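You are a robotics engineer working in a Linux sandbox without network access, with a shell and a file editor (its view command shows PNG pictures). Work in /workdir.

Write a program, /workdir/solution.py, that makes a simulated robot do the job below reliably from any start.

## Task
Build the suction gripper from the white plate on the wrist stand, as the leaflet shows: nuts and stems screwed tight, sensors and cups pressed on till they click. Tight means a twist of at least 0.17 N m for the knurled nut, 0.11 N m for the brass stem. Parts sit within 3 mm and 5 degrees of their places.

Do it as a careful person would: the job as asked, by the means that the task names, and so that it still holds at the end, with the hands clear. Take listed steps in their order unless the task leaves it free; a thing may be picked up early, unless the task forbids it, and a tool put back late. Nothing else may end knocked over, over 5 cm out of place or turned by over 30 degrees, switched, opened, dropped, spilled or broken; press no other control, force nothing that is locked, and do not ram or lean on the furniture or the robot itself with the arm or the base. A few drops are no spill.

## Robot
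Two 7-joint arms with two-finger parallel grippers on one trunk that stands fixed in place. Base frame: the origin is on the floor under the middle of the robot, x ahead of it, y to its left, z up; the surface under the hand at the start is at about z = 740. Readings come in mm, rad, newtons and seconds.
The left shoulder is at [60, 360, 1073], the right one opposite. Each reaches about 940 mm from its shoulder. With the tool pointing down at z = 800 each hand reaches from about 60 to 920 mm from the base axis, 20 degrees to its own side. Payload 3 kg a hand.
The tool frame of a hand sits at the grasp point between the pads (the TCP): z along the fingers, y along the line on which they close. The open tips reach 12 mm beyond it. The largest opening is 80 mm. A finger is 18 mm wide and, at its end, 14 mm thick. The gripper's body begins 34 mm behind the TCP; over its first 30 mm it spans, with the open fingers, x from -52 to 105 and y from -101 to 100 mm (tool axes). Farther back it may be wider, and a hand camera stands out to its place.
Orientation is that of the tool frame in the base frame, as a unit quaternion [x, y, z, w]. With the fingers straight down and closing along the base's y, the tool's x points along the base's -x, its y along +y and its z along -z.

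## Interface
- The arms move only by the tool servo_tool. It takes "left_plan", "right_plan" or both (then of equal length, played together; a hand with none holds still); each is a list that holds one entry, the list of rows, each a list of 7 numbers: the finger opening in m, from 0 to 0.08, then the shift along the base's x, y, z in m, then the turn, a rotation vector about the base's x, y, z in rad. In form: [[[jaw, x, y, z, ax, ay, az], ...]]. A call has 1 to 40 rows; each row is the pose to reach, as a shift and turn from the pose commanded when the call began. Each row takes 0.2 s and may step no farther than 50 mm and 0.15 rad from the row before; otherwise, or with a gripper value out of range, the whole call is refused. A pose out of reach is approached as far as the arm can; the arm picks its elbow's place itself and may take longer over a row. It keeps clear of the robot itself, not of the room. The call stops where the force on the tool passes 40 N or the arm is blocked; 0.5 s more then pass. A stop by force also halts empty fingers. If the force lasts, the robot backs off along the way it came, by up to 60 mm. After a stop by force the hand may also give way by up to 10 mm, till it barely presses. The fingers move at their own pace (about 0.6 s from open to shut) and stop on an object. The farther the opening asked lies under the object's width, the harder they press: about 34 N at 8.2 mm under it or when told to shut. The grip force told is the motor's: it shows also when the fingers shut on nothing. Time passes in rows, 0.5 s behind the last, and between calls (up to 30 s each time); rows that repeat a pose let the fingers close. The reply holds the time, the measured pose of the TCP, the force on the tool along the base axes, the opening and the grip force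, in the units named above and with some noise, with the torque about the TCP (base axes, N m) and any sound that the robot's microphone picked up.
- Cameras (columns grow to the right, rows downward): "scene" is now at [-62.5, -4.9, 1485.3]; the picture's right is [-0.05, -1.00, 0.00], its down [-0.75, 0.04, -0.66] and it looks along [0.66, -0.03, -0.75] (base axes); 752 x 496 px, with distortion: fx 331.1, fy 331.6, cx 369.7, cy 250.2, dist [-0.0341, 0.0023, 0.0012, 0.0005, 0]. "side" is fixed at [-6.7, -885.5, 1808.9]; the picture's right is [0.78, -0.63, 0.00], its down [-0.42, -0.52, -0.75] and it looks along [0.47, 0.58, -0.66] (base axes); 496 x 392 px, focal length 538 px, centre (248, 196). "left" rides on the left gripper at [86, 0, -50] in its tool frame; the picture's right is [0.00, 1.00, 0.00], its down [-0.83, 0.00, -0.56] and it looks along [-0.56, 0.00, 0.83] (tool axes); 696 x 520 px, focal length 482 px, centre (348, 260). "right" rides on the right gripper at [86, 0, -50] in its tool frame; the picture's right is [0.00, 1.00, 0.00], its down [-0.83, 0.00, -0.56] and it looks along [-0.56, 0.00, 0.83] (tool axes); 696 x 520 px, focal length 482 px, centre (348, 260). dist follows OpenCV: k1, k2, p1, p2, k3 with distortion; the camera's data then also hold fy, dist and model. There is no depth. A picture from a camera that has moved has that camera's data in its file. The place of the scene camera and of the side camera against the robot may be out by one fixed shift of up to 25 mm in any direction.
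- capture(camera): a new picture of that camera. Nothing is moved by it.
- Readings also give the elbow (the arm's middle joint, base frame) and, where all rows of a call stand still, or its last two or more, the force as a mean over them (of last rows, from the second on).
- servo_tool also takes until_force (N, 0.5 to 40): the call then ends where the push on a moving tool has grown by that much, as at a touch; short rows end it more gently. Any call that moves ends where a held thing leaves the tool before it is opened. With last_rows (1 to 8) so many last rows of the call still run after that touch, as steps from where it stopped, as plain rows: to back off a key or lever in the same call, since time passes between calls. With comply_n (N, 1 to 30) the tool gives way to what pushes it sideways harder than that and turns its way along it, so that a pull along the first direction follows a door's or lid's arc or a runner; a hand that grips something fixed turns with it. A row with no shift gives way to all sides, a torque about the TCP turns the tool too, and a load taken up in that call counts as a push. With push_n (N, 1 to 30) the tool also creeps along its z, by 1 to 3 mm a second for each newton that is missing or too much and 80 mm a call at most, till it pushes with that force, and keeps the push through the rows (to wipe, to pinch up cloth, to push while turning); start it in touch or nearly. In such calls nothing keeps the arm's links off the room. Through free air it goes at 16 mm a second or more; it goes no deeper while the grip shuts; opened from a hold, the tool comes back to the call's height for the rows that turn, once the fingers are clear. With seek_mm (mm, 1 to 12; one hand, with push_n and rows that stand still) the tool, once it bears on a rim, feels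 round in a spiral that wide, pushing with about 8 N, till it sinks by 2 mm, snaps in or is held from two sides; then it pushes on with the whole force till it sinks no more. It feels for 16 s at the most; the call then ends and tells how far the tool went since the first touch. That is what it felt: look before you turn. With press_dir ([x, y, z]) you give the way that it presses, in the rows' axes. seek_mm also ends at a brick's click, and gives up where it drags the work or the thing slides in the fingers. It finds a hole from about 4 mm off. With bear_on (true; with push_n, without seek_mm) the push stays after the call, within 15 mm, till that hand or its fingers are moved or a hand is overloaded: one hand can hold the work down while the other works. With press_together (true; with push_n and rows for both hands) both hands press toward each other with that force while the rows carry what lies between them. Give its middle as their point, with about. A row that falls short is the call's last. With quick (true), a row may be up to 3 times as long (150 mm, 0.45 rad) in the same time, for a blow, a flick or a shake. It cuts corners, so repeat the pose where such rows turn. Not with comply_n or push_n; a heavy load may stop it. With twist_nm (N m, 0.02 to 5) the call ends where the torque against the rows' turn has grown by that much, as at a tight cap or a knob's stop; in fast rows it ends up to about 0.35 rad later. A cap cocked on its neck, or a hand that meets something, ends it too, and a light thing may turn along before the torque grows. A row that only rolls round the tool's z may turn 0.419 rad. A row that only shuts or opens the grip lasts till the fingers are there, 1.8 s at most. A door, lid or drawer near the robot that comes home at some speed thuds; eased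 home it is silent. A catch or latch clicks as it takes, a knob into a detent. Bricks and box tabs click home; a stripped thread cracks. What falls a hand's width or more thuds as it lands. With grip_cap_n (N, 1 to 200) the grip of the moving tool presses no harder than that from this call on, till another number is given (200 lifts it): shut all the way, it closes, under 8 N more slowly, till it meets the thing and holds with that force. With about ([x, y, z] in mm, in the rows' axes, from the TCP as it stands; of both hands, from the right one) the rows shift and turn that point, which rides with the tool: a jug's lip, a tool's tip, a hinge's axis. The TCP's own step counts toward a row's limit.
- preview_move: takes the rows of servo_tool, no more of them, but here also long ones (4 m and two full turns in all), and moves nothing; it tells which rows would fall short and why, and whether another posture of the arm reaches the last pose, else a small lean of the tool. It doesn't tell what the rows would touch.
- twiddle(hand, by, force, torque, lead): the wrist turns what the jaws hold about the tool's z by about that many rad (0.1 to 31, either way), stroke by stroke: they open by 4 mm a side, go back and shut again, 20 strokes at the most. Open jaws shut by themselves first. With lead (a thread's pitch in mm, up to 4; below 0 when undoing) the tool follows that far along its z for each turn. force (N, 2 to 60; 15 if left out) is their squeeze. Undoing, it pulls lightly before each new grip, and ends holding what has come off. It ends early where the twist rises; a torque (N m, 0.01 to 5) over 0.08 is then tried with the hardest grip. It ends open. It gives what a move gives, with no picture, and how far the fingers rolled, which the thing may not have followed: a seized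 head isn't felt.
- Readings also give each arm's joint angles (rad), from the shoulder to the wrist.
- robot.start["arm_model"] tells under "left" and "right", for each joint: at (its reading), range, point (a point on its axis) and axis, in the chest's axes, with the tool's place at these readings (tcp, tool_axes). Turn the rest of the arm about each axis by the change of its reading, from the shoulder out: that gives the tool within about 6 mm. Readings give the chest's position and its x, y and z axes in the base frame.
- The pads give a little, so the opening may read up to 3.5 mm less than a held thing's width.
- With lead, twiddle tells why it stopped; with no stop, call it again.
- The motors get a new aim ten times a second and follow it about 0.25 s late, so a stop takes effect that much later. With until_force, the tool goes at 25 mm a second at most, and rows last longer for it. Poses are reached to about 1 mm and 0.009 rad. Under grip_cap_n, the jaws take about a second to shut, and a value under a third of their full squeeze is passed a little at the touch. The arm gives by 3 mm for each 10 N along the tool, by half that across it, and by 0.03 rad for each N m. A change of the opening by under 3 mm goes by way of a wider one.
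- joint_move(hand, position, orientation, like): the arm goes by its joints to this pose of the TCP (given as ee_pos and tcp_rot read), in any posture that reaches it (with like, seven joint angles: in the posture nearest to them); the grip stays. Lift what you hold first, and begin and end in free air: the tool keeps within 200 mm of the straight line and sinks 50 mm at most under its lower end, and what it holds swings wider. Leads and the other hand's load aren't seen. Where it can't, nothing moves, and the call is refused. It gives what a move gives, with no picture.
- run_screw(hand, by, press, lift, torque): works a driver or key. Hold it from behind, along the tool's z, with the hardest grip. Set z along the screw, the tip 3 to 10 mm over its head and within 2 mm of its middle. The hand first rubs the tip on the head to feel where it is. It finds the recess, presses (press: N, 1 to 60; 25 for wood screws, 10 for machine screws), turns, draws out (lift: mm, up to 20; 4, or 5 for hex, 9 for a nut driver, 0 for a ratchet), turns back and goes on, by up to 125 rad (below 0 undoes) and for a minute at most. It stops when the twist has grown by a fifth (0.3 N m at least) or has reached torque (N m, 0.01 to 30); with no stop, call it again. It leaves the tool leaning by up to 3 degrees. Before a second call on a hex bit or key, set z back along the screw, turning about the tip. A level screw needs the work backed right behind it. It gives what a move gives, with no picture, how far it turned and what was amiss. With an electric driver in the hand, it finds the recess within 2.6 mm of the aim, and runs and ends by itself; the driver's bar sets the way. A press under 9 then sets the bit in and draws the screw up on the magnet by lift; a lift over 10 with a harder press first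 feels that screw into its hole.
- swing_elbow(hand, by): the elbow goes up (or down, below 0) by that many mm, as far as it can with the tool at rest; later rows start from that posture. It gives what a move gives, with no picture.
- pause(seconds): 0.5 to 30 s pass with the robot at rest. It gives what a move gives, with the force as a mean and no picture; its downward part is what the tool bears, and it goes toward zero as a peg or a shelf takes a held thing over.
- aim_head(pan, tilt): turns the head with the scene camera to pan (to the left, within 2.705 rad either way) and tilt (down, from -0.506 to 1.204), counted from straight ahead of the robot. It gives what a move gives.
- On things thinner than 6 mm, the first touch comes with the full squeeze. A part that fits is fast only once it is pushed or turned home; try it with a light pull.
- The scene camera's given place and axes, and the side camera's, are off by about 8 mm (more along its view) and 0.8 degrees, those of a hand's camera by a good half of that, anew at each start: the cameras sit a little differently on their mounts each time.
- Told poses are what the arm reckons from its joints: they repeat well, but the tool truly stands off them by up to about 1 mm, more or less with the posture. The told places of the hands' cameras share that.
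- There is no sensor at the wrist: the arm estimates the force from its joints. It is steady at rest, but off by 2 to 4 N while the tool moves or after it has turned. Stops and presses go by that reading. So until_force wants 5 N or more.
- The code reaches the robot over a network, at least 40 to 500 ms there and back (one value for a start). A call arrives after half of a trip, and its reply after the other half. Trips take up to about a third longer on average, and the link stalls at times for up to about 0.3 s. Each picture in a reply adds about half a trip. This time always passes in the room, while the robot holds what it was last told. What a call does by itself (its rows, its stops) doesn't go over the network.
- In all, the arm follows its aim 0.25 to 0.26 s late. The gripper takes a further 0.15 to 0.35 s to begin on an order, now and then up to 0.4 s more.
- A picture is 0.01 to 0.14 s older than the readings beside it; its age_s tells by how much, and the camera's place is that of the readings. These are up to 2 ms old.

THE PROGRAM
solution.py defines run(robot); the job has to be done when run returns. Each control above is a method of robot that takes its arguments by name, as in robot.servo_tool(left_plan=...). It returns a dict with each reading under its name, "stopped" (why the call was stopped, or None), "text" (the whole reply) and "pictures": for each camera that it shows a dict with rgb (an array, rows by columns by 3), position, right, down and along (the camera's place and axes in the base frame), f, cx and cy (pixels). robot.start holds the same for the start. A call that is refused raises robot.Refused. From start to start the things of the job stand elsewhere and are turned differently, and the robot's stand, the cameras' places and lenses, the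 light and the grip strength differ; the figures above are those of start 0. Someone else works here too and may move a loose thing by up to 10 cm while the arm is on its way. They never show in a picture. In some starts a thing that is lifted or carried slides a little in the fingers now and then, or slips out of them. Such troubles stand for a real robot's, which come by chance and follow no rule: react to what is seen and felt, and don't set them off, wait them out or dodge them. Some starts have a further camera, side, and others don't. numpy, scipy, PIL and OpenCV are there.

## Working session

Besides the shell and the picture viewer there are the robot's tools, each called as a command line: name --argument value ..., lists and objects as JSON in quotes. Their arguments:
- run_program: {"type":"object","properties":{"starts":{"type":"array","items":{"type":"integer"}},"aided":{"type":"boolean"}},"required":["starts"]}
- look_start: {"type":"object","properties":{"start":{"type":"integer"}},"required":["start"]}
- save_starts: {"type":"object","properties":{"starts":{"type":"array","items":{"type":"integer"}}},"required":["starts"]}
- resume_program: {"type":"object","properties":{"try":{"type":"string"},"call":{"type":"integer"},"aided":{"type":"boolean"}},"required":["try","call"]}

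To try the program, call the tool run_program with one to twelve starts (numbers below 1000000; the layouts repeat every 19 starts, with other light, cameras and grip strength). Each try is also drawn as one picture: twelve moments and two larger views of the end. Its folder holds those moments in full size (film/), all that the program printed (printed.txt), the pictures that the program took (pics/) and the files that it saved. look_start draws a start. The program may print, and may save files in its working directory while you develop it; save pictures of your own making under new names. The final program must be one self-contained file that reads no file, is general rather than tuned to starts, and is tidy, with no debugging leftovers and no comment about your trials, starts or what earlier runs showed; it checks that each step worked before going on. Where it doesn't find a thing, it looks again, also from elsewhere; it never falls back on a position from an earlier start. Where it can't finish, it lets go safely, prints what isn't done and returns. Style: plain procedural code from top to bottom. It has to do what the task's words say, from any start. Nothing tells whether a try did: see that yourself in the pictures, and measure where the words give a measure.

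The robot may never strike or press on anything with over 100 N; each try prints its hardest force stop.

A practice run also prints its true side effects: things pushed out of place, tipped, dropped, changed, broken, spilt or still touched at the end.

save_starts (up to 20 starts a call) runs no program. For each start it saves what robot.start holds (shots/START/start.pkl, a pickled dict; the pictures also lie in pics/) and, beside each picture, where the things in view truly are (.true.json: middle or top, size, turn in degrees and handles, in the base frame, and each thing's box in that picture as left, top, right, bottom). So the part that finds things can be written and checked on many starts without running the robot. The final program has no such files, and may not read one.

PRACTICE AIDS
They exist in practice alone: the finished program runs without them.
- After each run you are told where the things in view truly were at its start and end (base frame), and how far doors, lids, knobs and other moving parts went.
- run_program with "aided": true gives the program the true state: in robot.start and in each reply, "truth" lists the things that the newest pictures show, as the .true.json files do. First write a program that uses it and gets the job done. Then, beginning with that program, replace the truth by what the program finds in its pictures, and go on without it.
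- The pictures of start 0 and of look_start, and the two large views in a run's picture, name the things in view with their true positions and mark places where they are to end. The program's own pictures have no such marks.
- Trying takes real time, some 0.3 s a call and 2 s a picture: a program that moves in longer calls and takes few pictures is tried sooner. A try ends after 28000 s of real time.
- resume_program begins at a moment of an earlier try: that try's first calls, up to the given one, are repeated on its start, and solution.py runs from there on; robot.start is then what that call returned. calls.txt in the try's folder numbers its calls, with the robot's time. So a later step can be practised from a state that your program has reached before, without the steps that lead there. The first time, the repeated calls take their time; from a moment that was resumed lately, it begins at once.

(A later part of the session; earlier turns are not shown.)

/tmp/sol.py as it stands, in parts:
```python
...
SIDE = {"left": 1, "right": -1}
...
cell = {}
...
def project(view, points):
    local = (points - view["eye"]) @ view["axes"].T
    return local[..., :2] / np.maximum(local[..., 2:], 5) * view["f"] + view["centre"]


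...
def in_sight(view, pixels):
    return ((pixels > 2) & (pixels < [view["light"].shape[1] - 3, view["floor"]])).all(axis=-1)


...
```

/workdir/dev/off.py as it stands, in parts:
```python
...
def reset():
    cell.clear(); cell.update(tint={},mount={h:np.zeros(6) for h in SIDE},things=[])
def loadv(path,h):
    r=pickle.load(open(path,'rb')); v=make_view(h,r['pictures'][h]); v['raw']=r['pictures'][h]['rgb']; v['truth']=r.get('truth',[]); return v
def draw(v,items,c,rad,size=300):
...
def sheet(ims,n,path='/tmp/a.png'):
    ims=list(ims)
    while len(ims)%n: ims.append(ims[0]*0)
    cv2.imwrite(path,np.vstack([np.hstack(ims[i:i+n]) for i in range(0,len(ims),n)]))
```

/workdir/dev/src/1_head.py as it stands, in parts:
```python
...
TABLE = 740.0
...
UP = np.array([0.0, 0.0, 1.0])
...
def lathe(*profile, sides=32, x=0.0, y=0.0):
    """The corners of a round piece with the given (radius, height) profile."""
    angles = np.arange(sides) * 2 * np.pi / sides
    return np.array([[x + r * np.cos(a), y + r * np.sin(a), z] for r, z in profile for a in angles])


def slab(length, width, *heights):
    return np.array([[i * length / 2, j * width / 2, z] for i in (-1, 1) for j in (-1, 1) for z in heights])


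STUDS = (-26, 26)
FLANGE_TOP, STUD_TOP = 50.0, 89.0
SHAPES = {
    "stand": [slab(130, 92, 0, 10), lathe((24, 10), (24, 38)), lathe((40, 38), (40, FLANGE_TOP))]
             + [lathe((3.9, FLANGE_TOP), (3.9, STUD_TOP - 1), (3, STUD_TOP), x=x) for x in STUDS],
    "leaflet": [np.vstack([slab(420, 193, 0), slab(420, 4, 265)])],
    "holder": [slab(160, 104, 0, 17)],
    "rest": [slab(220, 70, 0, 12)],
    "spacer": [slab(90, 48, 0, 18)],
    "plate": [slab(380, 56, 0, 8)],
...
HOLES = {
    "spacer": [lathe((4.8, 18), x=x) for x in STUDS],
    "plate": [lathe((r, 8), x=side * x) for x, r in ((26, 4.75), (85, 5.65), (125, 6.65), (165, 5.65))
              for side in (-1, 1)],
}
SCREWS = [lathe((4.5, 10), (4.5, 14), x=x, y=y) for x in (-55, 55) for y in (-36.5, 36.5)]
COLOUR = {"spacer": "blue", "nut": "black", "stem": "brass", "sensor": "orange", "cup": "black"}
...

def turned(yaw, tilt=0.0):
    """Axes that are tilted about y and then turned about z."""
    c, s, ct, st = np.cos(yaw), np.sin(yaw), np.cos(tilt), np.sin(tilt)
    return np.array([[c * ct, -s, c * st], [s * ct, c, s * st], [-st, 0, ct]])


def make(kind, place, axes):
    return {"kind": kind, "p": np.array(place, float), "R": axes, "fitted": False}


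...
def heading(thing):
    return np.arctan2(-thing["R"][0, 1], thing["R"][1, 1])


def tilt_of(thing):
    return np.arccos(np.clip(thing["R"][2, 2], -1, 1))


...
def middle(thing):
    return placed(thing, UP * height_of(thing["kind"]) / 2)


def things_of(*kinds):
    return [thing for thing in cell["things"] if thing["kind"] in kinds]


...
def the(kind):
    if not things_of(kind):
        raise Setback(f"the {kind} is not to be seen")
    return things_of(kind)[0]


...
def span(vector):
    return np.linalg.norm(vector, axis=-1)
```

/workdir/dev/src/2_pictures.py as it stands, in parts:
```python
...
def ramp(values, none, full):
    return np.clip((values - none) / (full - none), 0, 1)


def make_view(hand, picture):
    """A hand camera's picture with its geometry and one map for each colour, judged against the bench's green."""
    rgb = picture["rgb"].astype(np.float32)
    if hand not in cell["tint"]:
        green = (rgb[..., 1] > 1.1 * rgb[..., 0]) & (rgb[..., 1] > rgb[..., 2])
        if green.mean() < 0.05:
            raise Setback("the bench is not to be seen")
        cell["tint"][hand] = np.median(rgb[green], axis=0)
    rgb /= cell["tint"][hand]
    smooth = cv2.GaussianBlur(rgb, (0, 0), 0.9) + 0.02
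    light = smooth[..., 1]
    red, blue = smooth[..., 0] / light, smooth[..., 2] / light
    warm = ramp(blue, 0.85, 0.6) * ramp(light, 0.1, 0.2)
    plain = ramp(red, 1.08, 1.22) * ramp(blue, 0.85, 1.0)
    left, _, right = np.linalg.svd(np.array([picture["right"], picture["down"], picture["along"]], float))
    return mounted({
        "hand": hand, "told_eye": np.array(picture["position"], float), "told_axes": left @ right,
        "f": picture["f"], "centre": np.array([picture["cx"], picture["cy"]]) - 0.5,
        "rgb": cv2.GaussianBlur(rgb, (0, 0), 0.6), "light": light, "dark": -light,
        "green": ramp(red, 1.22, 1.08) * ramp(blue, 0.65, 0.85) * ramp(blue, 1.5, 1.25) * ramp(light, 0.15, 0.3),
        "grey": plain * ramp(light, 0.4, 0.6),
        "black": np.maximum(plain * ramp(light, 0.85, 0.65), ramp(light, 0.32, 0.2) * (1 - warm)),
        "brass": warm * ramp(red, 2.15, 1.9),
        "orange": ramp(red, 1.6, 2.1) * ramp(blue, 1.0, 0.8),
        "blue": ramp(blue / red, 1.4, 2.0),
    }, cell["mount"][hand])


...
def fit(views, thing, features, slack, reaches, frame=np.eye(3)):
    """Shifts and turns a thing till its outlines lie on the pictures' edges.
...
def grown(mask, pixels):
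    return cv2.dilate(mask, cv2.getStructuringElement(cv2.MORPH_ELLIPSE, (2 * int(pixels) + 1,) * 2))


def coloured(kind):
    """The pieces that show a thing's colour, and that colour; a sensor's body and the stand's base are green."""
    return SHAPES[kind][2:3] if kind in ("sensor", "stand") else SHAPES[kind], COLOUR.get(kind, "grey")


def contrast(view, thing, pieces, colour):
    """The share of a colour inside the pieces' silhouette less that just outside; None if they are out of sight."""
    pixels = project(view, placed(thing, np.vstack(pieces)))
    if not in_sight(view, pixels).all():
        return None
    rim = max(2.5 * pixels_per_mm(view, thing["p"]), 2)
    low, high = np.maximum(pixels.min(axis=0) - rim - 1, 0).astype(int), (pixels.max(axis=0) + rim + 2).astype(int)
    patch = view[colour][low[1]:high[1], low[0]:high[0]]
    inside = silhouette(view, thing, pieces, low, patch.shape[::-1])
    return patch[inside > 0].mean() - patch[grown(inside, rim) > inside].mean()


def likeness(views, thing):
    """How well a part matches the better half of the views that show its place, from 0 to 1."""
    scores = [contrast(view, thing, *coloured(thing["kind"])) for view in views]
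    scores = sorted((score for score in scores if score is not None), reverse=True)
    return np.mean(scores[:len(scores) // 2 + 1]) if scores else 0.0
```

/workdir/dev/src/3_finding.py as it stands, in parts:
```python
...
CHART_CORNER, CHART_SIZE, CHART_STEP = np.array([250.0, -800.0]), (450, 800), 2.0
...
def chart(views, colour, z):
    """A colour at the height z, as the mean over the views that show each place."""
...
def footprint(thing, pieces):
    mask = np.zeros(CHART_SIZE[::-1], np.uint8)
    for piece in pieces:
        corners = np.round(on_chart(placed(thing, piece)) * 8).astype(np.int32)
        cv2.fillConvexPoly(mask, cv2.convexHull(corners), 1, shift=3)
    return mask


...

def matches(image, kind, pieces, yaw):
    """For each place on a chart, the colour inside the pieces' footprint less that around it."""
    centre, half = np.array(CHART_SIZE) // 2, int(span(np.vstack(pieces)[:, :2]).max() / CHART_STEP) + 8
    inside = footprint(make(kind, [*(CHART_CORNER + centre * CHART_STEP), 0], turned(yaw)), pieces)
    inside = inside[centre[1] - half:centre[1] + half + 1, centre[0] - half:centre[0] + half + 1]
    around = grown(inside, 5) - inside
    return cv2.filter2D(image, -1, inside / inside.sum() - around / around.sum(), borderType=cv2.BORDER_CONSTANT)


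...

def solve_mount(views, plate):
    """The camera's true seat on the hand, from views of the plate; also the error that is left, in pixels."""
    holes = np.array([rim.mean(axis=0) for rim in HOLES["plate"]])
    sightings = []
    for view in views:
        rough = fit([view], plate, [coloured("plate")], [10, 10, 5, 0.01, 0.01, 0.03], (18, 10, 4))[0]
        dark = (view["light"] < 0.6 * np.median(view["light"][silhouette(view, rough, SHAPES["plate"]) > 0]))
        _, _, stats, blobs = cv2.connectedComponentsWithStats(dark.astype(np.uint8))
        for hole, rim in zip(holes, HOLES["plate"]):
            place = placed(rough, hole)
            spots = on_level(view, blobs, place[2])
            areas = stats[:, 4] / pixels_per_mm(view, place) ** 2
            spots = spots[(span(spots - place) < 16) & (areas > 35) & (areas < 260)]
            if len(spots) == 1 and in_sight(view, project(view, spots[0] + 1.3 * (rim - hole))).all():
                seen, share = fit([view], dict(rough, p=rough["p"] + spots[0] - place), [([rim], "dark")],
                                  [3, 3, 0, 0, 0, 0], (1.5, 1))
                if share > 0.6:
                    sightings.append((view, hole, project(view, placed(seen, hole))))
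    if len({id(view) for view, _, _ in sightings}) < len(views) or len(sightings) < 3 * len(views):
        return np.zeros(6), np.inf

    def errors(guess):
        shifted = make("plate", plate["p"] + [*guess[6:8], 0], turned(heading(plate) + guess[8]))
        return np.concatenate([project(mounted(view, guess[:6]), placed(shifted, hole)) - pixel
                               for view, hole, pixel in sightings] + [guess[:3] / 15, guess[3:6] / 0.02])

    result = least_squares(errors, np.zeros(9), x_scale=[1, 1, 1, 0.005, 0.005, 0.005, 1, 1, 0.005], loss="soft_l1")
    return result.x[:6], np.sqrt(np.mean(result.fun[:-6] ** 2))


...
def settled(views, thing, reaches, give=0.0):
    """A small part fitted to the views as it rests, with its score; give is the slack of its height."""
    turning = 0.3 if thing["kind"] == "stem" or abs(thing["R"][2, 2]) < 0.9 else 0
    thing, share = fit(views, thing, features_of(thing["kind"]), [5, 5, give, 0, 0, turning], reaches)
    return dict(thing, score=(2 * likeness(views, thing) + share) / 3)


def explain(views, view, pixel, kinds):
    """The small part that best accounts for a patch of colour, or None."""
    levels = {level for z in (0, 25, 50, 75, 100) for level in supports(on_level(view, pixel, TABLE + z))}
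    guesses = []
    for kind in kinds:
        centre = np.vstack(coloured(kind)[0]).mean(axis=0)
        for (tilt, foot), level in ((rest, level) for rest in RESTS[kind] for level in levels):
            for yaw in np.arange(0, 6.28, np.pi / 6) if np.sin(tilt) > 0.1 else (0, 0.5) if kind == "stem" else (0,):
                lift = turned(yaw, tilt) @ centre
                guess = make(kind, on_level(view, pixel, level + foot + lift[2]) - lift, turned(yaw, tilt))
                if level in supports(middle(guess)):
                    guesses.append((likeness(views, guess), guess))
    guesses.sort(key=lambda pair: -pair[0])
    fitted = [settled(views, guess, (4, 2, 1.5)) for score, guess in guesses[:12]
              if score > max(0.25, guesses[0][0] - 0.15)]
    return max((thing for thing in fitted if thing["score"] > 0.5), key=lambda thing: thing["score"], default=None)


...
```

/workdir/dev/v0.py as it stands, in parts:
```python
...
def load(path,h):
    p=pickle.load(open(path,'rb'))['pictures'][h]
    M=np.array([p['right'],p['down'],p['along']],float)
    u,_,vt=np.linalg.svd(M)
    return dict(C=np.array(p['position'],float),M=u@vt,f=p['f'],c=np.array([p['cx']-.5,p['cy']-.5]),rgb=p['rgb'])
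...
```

View /tmp/a.png

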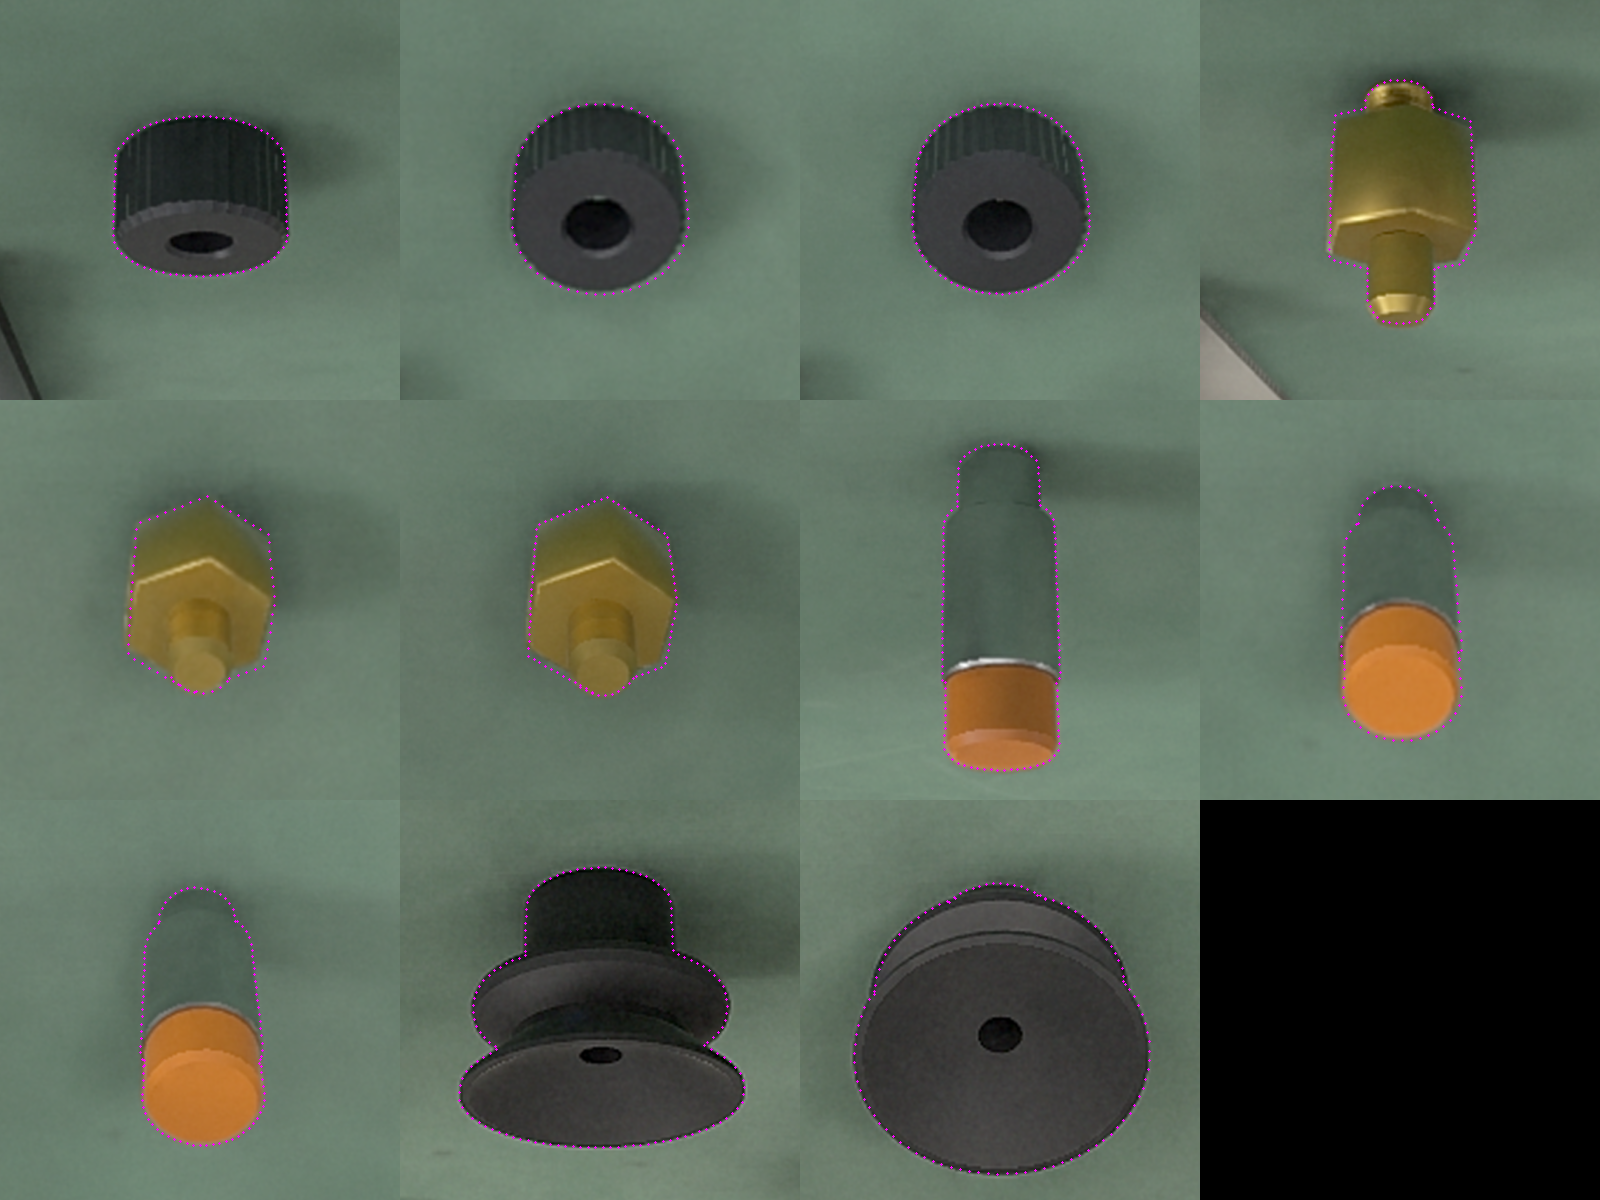

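```bash
cd /workdir/dev && cat > t5.py <<'EOF'
exec(open('off.py').read())
ims=[]
for s,c in [(0,(769,-49,757)),(0,(554,322,747)),(7,(710,-32,767)),(12,None),(16,None),(4,'tilt'),(8,'tilt'),(17,'tilt')]:
    reset()
    d=f'../runs/009_start{s}'
    if os.path.exists(f'/tmp/cell{s}.pkl'): cell.update(pickle.load(open(f'/tmp/cell{s}.pkl','rb')))
    views=[loadv(f'{d}/sv_{h}{i}.pkl',h) for h in SIDE for i in (1,0,2,3,4,5)]
    truth={(t['name'],tuple(t['centre'])):t for v in views for t in v['truth']}.values()
    if c is None: c=[t['centre'] for t in truth if 'stem' in t['name'] and t['centre'][2]>763][0]
    if c=='tilt': c=[t['centre'] for t in truth if t['tilt']>10][0]
    c=np.array(c,float)
    vs=[v for v in views if in_sight(v,project(v,c))][:4]
    row=[]
    for v in vs:
        row.append(draw(v,[],c,40,200))
        w=dict(v,raw=(np.dstack([v['orange']+v['grey']*.4,v['brass']+v['grey']*.4,v['black']+v['grey']*.4]).clip(0,1)*255)); row.append(draw(w,[],c,40,200))
    ims+=row+[row[0]*0]*(8-len(row))
    if s==4: print([(t['name'],t['centre']) for t in truth if 'cup' in t['name']])
sheet(ims,8)
EOF
python t5.py
```

```text
[('suction cup', [697.0, -166.0, 755.0]), ('suction cup', [763.0, -49.0, 755.0]), ('suction cup', [639.0, -296.0, 755.0]), ('suction cup', [734.0, -338.0, 755.0])]
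```

View /tmp/a.png

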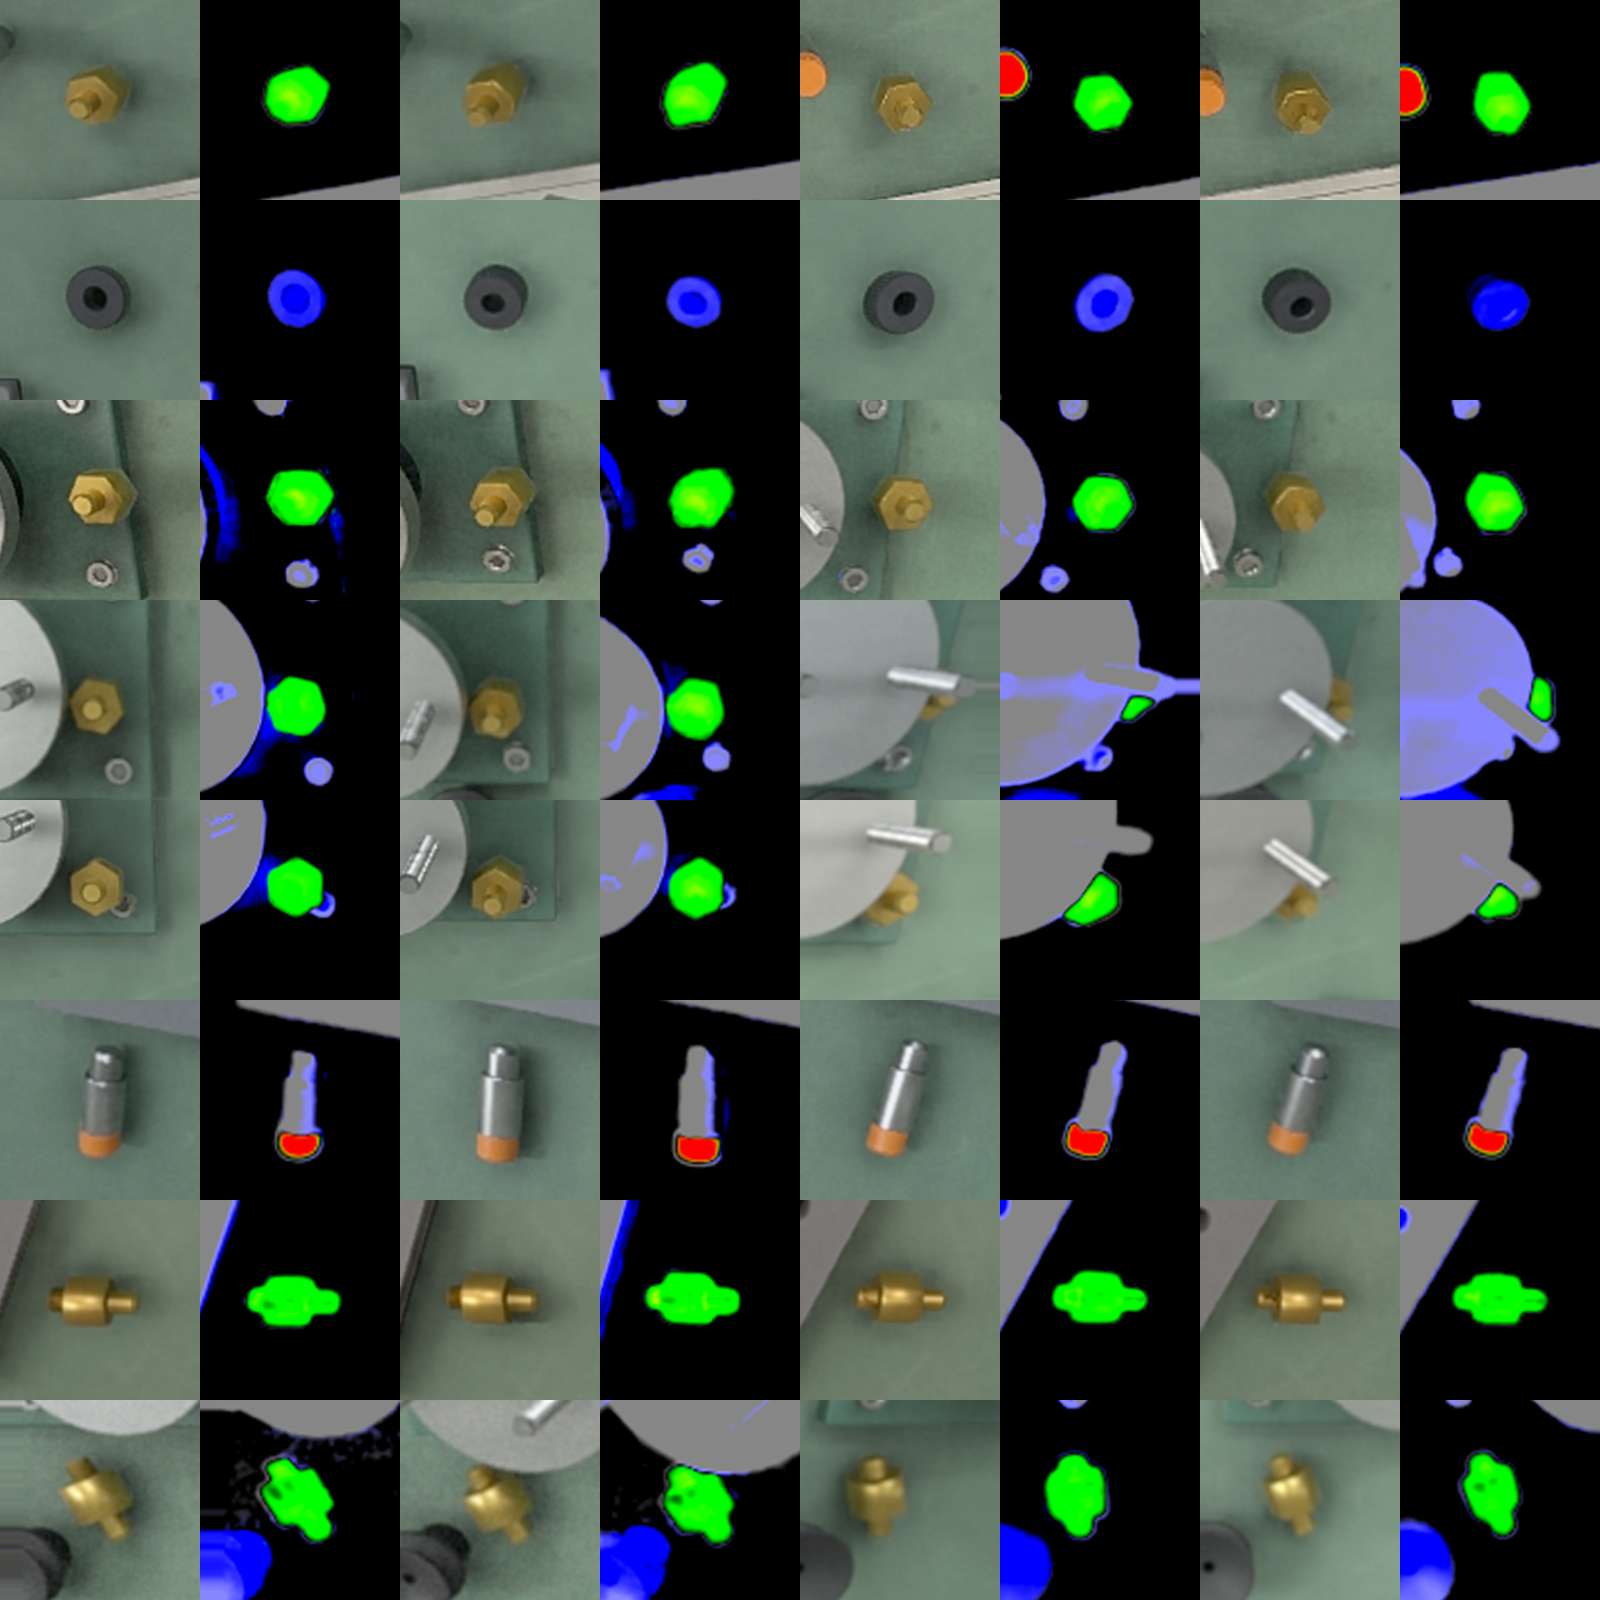

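```bash
cd /workdir/dev && python - <<'EOF'
p='src/2_pictures.py'; s=open(p).read()
a=s.index('def coloured(kind):'); b=s.index('def contrast(')
s=s[:a]+'''def coloured(kind, tilt=0.0):
    """A thing's pieces with the colours that they show; an upright sensor's body mirrors the green bench."""
    if kind == "sensor":
        return [(SHAPES[kind][2:], "orange")] + [(SHAPES[kind][:2], "grey")] * int(tilt > 1)
    return [(SHAPES[kind][2:3] if kind == "stand" else SHAPES[kind], COLOUR.get(kind, "grey"))]


'''+s[b:]
a=s.index('def likeness(')
s=s[:a]+'''def likeness(views, thing):
    """How well a thing matches the better half of the views that show its place, from 0 to 1."""
    means = []
    for pieces, colour in coloured(thing["kind"], tilt_of(thing)):
        scores = [contrast(view, thing, pieces, colour) for view in views]
        scores = sorted((score for score in scores if score is not None), reverse=True)
        means.append(np.mean(scores[:len(scores) // 2 + 1]) if scores else 0.0)
    return np.mean(means)


'''
s=s.replace('ramp(light, 0.32, 0.2) * (1 - warm)','ramp(light, 0.48, 0.3) * (1 - warm)')
open(p,'w').write(s)
p='src/1_head.py'; s=open(p).read()
a=s.index('RESTS = '); b=s.index('def turned')
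s=s[:a]+'''RESTS = {"nut": [(0, 0), (np.pi / 2, 11.5)], "stem": [(0, 0), (np.pi / 2, 9.5)], "sensor": [(0, 0), (np.pi / 2, 8)],
         "cup": [(0, 0), (np.pi, 30), (1.45, 15.3), (1.16, 9.6)]}


'''+s[b:]
open(p,'w').write(s)
p='src/3_finding.py'; s=open(p).read()
a=s.index('def matches('); b=s.index('def solve_mount')
s=s[:a]+'''def matches(image, pieces, hidden, yaw):
    """For each place on a chart, the colour inside the pieces' footprint less that around it, where not hidden."""
    centre, half = np.array(CHART_SIZE) // 2, int(span(np.vstack(pieces)[:, :2]).max() / CHART_STEP) + 8
    model = make("model", [*(CHART_CORNER + centre * CHART_STEP), 0], turned(yaw))
    window = np.s_[centre[1] - half:centre[1] + half + 1, centre[0] - half:centre[0] + half + 1]
    inside = footprint(model, pieces)[window]
    around = grown(inside, 5) > footprint(model, pieces + hidden)[window]
    return cv2.filter2D(image, -1, inside / inside.sum() - around / around.sum(), borderType=cv2.BORDER_CONSTANT)


def features_of(thing):
    """The outlines by which a thing is placed finely."""
    kind = thing["kind"]
    if kind == "stand":
        return [([SHAPES[kind][2][32:]] + SHAPES[kind][3:], "rgb"), (SCREWS, "grey")]
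    return coloured(kind, tilt_of(thing)) + [(HOLES[kind], "dark") if kind in HOLES else (SHAPES[kind], "rgb")]


def find_large(views, kind, support=TABLE):
    """The best match for a large thing, or None. Of the leaflet, only the strip at its front edge is charted truly."""
    pieces, colour = coloured(kind)[0]
    pieces, hidden = ([slab(420, 50, 0) + [0, 71.5, 0]], pieces) if kind == "leaflet" else (pieces, [])
    image = chart(views, colour, support + pieces[0][:, 2].max()) * cell["bench"]
    for other in things_of("plate", "holder", "stand") if colour == "grey" else []:
        image *= 1 - footprint(other, SHAPES[other["kind"]])
    yaws = np.radians(np.arange(0, 180, 3))
    peaks = [cv2.minMaxLoc(matches(image, pieces, hidden, yaw)) for yaw in (yaws[:1] if kind == "stand" else yaws)]
    best = np.argmax([peak[1] for peak in peaks])
    _, score, _, (column, row) = peaks[best]
    if score < 0.45:
        return None
    if kind == "stand":
        image = cv2.getRectSubPix(chart(views, "grey", support + 13), (101, 101), (column, row))
        best = np.argmax([matches(image, SCREWS, [], yaw)[48:53, 48:53].max() for yaw in yaws])
    thing = make(kind, [*(CHART_CORNER + np.array([column, row]) * CHART_STEP), support], turned(yaws[best]))
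    return dict(fit(views, thing, features_of(thing), [10, 10, 0, 0, 0, 0.1], (8, 4, 3))[0], score=score)


'''+s[b:]
s=s.replace('[coloured("plate")]','coloured("plate")').replace('features_of(thing["kind"])','features_of(thing)').replace('np.vstack(coloured(kind)[0]).mean','np.vstack(coloured(kind)[0][0]).mean')
s=s.replace('score=(2 * likeness(views, thing) + share) / 3)','score=(2 * likeness(views, thing) + share) / 3 - 0.05 * (tilt_of(thing) > 0.5))')
open(p,'w').write(s)
EOF
cat > t6.py <<'EOF'
exec(open('off.py').read())
reset(); cell.update(pickle.load(open('/tmp/cell0.pkl','rb')))
ims=[]
def lv(p):
    r=pickle.load(open(p,'rb')); return loadv(p,list(r['pictures'])[0])
for kind,names in (('stand',['stand']),('stand',['stand0']),('stand',['stand1']),('spacer',['spacer']),('holder',['holder1']),('plate',['cal0'])):
    vs=[lv(p) for n in names for p in glob.glob(f'../runs/00[45]_start0/{n}.pkl')]
    t,sh=fit(vs,the(kind),features_of(the(kind)),[5,5,0,0,0,.1],(4,2,1.5))
    print(kind,t['p'],np.degrees(heading(t)),sh,vs[0]['hand'])
    for v in vs: ims.append(draw(v,[(t,[p]) for p in SHAPES[kind]+HOLES.get(kind,SCREWS if kind=='stand' else [])]+([(make('rest',t['p']-12*UP,t['R']),SHAPES['rest'])] if kind=='plate' else []),t['p']+15*UP,130 if kind=='plate' else 90,600))
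sheet(ims,3)
EOF
python t6.py; python t3.py 0 4
```

```text
stand [660.38 -99.38 740.  ] 91.03597826563536 0.5868055555555556 right
stand [660.59 -99.43 740.  ] 89.76358408892162 0.7142857142857143 right
stand [660.48 -99.46 740.  ] 90.38840402731746 0.4690265486725664 right
spacer [ 708.38 -377.38  740.  ] 143.305568024137 0.39864864864864863 right
holder [640.09 204.67 740.  ] 89.59048695528209 0.3333333333333333 left
plate [520.81 -99.3  752.  ] 89.9125179142963 0.9696969696969697 right
START 0 plate [518.07 -98.62 752.  ] 0.86 t 1.4
  mount left [-3.2   0.49  0.97] [-0.1  -0.03  0.01] 0.3
  mount right [-3.25  3.86 -5.52] [ 0.07 -0.36 -0.25] 0.27
  times 1.8 3.7 3.6 {'nut': 2, 'stem': 4, 'sensor': 2, 'cup': 4}
   plate e0.7 y0 s0.90 | holder e1.1 y0 s0.88 | stand [660.2 -99.7 740. ] 90.8 s0.90 | leaflet e3.3 y-0 s0.79 | spacer e0.9 y0 s0.87 | stem e0.3 y11 s0.67 | cup e1.4 s0.90 | nut e0.9 s0.62 | sensor e2.4 s0.68 | sensor e1.7 s0.78 | cup e1.3 s0.90 | stem e0.8 y-11 s0.67 | stem e1.2 y12 s0.67 | cup e1.1 s0.86 | stem e0.6 y-5 s0.69 | nut e0.9 s0.67 | cup e1.4 s0.91
START 4 plate [509.28 -78.58 752.  ] 0.77 t 1.2
  mount left [-0.07 -0.74 -3.09] [-0.47  0.06  0.02] 0.22
  mount right [-2.69  0.19  1.33] [ 0.17 -0.29 -0.19] 0.19
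  times 1.4 3.9 2.6 {'nut': 2, 'stem': 4, 'sensor': 1, 'cup': 4}
   plate e1.9 y0 s0.90 | holder e0.9 y0 s0.89 | stand [659.29  -0.3  740.  ] 90.4 s0.87 | leaflet e1.8 y-0 s0.80 | spacer e0.8 y-0 s0.78 | nut e0.8 s0.64 | cup e1.2 s0.83 | stem e1.9 y-1 s0.71 | stem e1.1 y-4 s0.74 | sensor e0.6 s0.75 | nut e0.7 s0.64 | stem e1.1 y-3 s0.71 | cup e0.6 s0.83 | cup e1.0 s0.77 | cup e1.0 s0.84 | stem e1.8 y-2 s0.80
```

View /tmp/a.png

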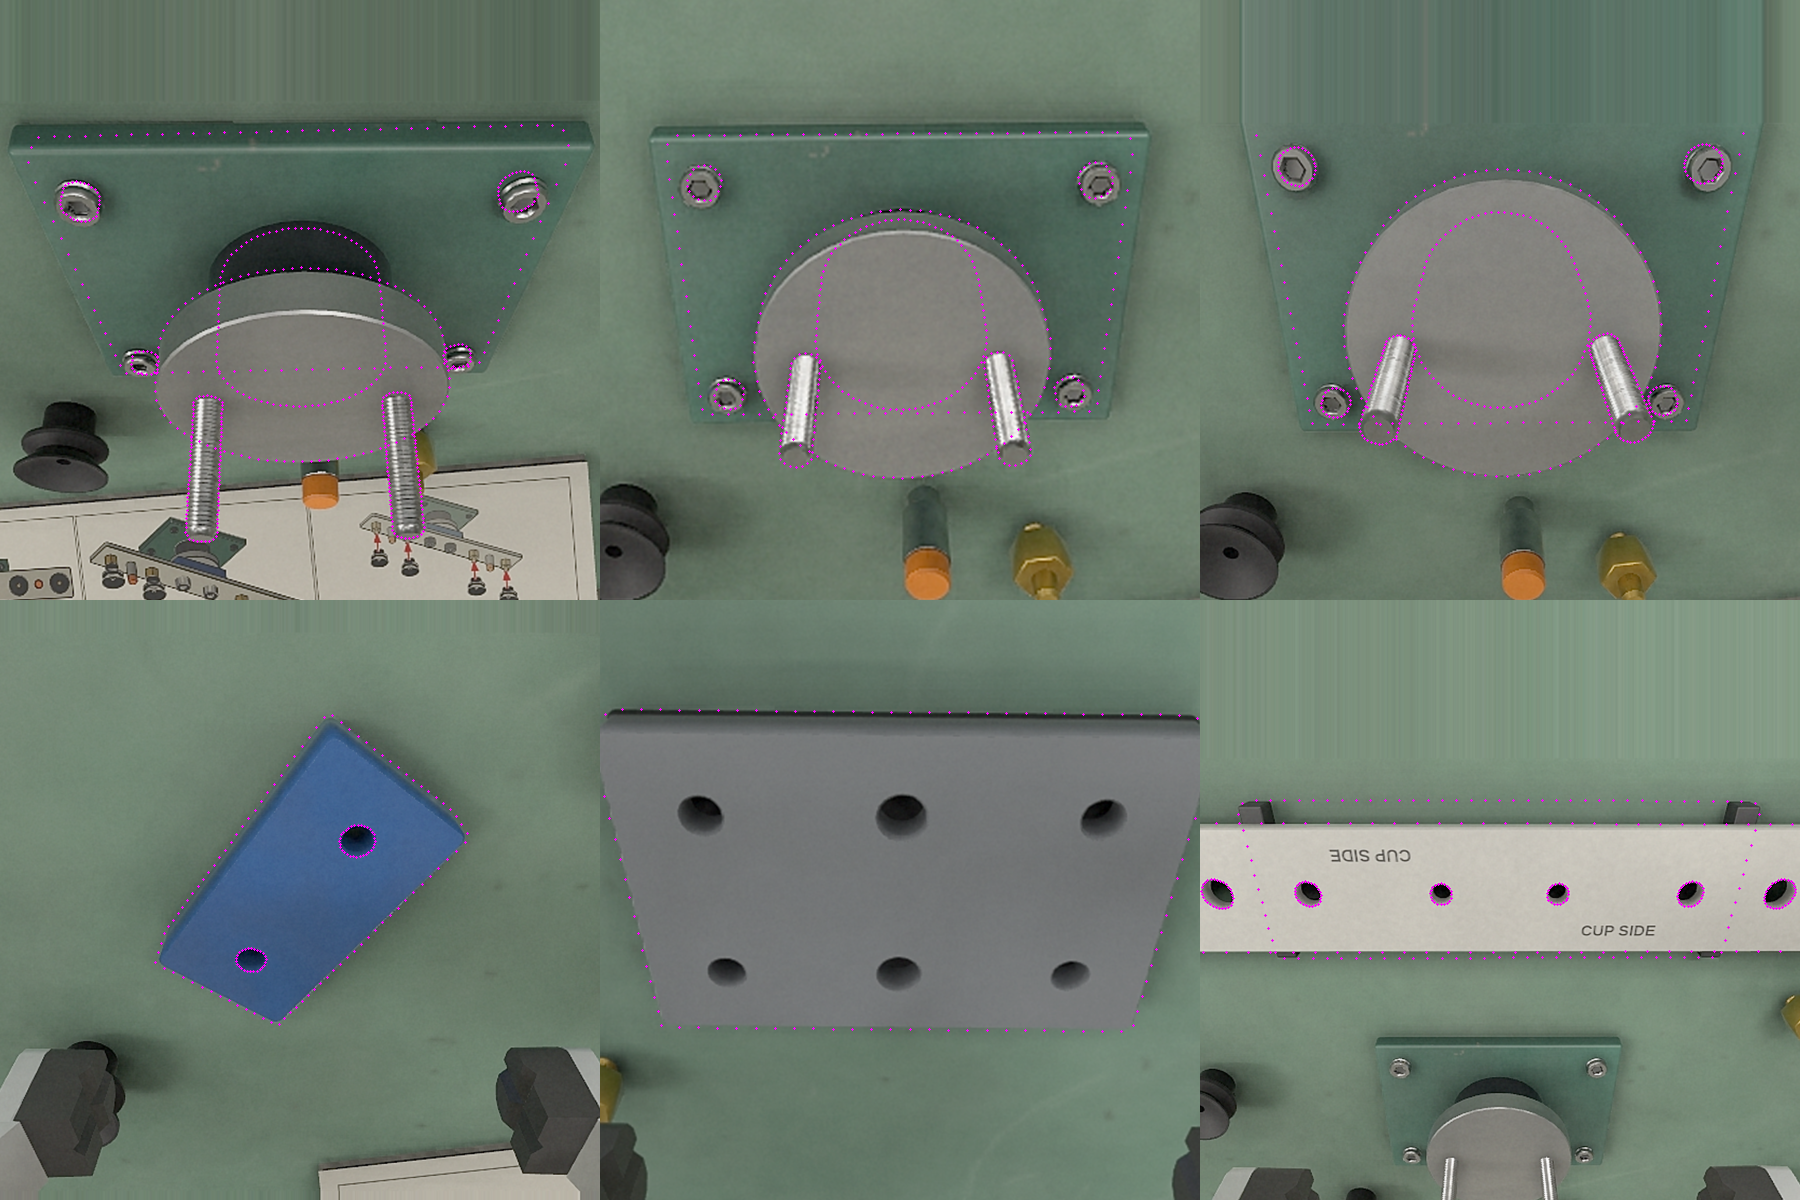

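```bash
cd /workdir/dev && python - <<'EOF'
p='src/1_head.py'; s=open(p).read()
s=s.replace('slab(130, 92, 0, 10), lathe((24, 10), (24, 38))','slab(140, 100, 0, 10), lathe((27, 10), (27, 38))')
s=s.replace('50.0, 89.0','50.0, 88.0')
s=s.replace('lathe((4.5, 10), (4.5, 14), x=x, y=y) for x in (-55, 55) for y in (-36.5, 36.5)','lathe((6, 10), (5.3, 16), x=x, y=y) for x in (-56, 56) for y in (-36, 36)')
s=s.replace('"rest": [slab(220, 70, 0, 12)]','"rest": [slab(12, 70, 0, 12) + [x, 0, 0] for x in (-104, 104)]')
s=s.replace('"spacer": [slab(90, 48, 0, 18)]','"spacer": [np.vstack([slab(90, 48, 1.5, 16.5), slab(87.5, 45.5, 0, 18)])]')
open(p,'w').write(s)
p='src/3_finding.py'; s=open(p).read()
s=s.replace('''[([SHAPES[kind][2][32:]] + SHAPES[kind][3:], "rgb"), (SCREWS, "grey")]''','''[([lathe((40, FLANGE_TOP - 0.5))], "rgb"), (SHAPES[kind][3:], "rgb"), (SHAPES[kind][:3], "rgb"),
                (SCREWS, "grey")]''')
open(p,'w').write(s)
EOF
python t6.py; cat > t7.py <<'EOF'
exec(open('off.py').read())
s=4;reset(); cell.update(pickle.load(open(f'/tmp/cell{s}.pkl','rb')))
d=f'../runs/009_start{s}'
views=[loadv(f'{d}/sv_{h}{i}.pkl',h) for h in SIDE for i in (1,0,2,3,4,5)]
u=[t for v in views for t in v['truth'] if t['tilt']>10][0]; print(u)
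for yaw in range(-40,41,10):
    R=turned(np.radians(yaw),np.pi/2); t=make('sensor',u['centre']-R[:,2]*22.5,R)
    f=settled(views,t,(4,2,1.5))
    print(yaw,round(likeness(views,t),2),middle(f),np.degrees(heading(f)),f['score'],[[round(c,2) for v in views if (c:=contrast(v,f,*pc)) is not None] for pc in coloured('sensor',2)])
EOF
python t7.py
```

```text
stand [661.53 -99.16 740.  ] 89.54374749570302 0.4288577154308617 right
stand [660.94 -99.39 740.  ] 90.13235072138464 0.5983606557377049 right
stand [660.6  -99.33 740.  ] 90.0105269895369 0.3878504672897196 right
spacer [ 708.85 -377.33  740.  ] 143.2391572011709 0.5202702702702703 right
holder [640.09 204.68 740.  ] 89.59080348823451 0.3333333333333333 left
plate [520.81 -99.3  752.  ] 89.91254108233208 0.9696969696969697 right
{'name': 'part sensor', 'centre': [724.0, 242.0, 748.0], 'size': [16.0, 16.0, 45.0], 'yaw': -103.0, 'tilt': 90, 'foot_top_z': [737.0, 759.0]}
-40 0.21 [723.33 242.75 748.  ] -31.428597865810016 0.28141522563674887 [[np.float32(0.03), np.float32(0.03), np.float32(0.3), np.float32(0.2)], [np.float32(0.43), np.float32(0.33), np.float32(0.4), np.float32(0.48)]]
-30 0.34 [724.15 243.92 748.  ] -17.766504400614426 0.48421704517638137 [[np.float32(0.42), np.float32(0.42), np.float32(0.59), np.float32(0.5)], [np.float32(0.53), np.float32(0.37), np.float32(0.51), np.float32(0.6)]]
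-20 0.5 [724.37 243.39 748.  ] -16.27238244945249 0.5134859024723873 [[np.float32(0.41), np.float32(0.49), np.float32(0.6), np.float32(0.5)], [np.float32(0.57), np.float32(0.44), np.float32(0.6), np.float32(0.63)]]
-10 0.58 [724.5  243.11 748.  ] -15.425754971418504 0.5272165441311863 [[np.float32(0.41), np.float32(0.52), np.float32(0.59), np.float32(0.5)], [np.float32(0.58), np.float32(0.5), np.float32(0.64), np.float32(0.64)]]
0 0.42 [724.67 242.79 748.  ] -14.523585970357125 0.5367275771209459 [[np.float32(0.41), np.float32(0.53), np.float32(0.6), np.float32(0.49)], [np.float32(0.59), np.float32(0.57), np.float32(0.68), np.float32(0.65)]]
10 0.28 [723.55 241.83 748.  ] 1.170860079803466 0.34194287776947024 [[np.float32(0.27), np.float32(0.21), np.float32(0.29), np.float32(0.23)], [np.float32(0.51), np.float32(0.48), np.float32(0.59), np.float32(0.52)]]
20 0.17 [722.66 241.95 748.  ] 17.668100912014452 0.1706399988376877 [[np.float32(0.03), np.float32(0.02), np.float32(0.04), np.float32(-0.01)], [np.float32(0.3), np.float32(0.3), np.float32(0.34), np.float32(0.32)]]
30 0.1 [722.92 241.67 748.  ] 24.243287527431516 0.1256831909675456 [[np.float32(-0.01), np.float32(-0.03), np.float32(-0.03), np.float32(-0.06)], [np.float32(0.25), np.float32(0.23), np.float32(0.27), np.float32(0.27)]]
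40 0.08 [723.15 241.33 748.  ] 34.10634006380784 0.08667204805496163 [[np.float32(-0.06), np.float32(-0.09), np.float32(-0.08), np.float32(-0.09)], [np.float32(0.22), np.float32(0.2), np.float32(0.25), np.float32(0.22)]]
```

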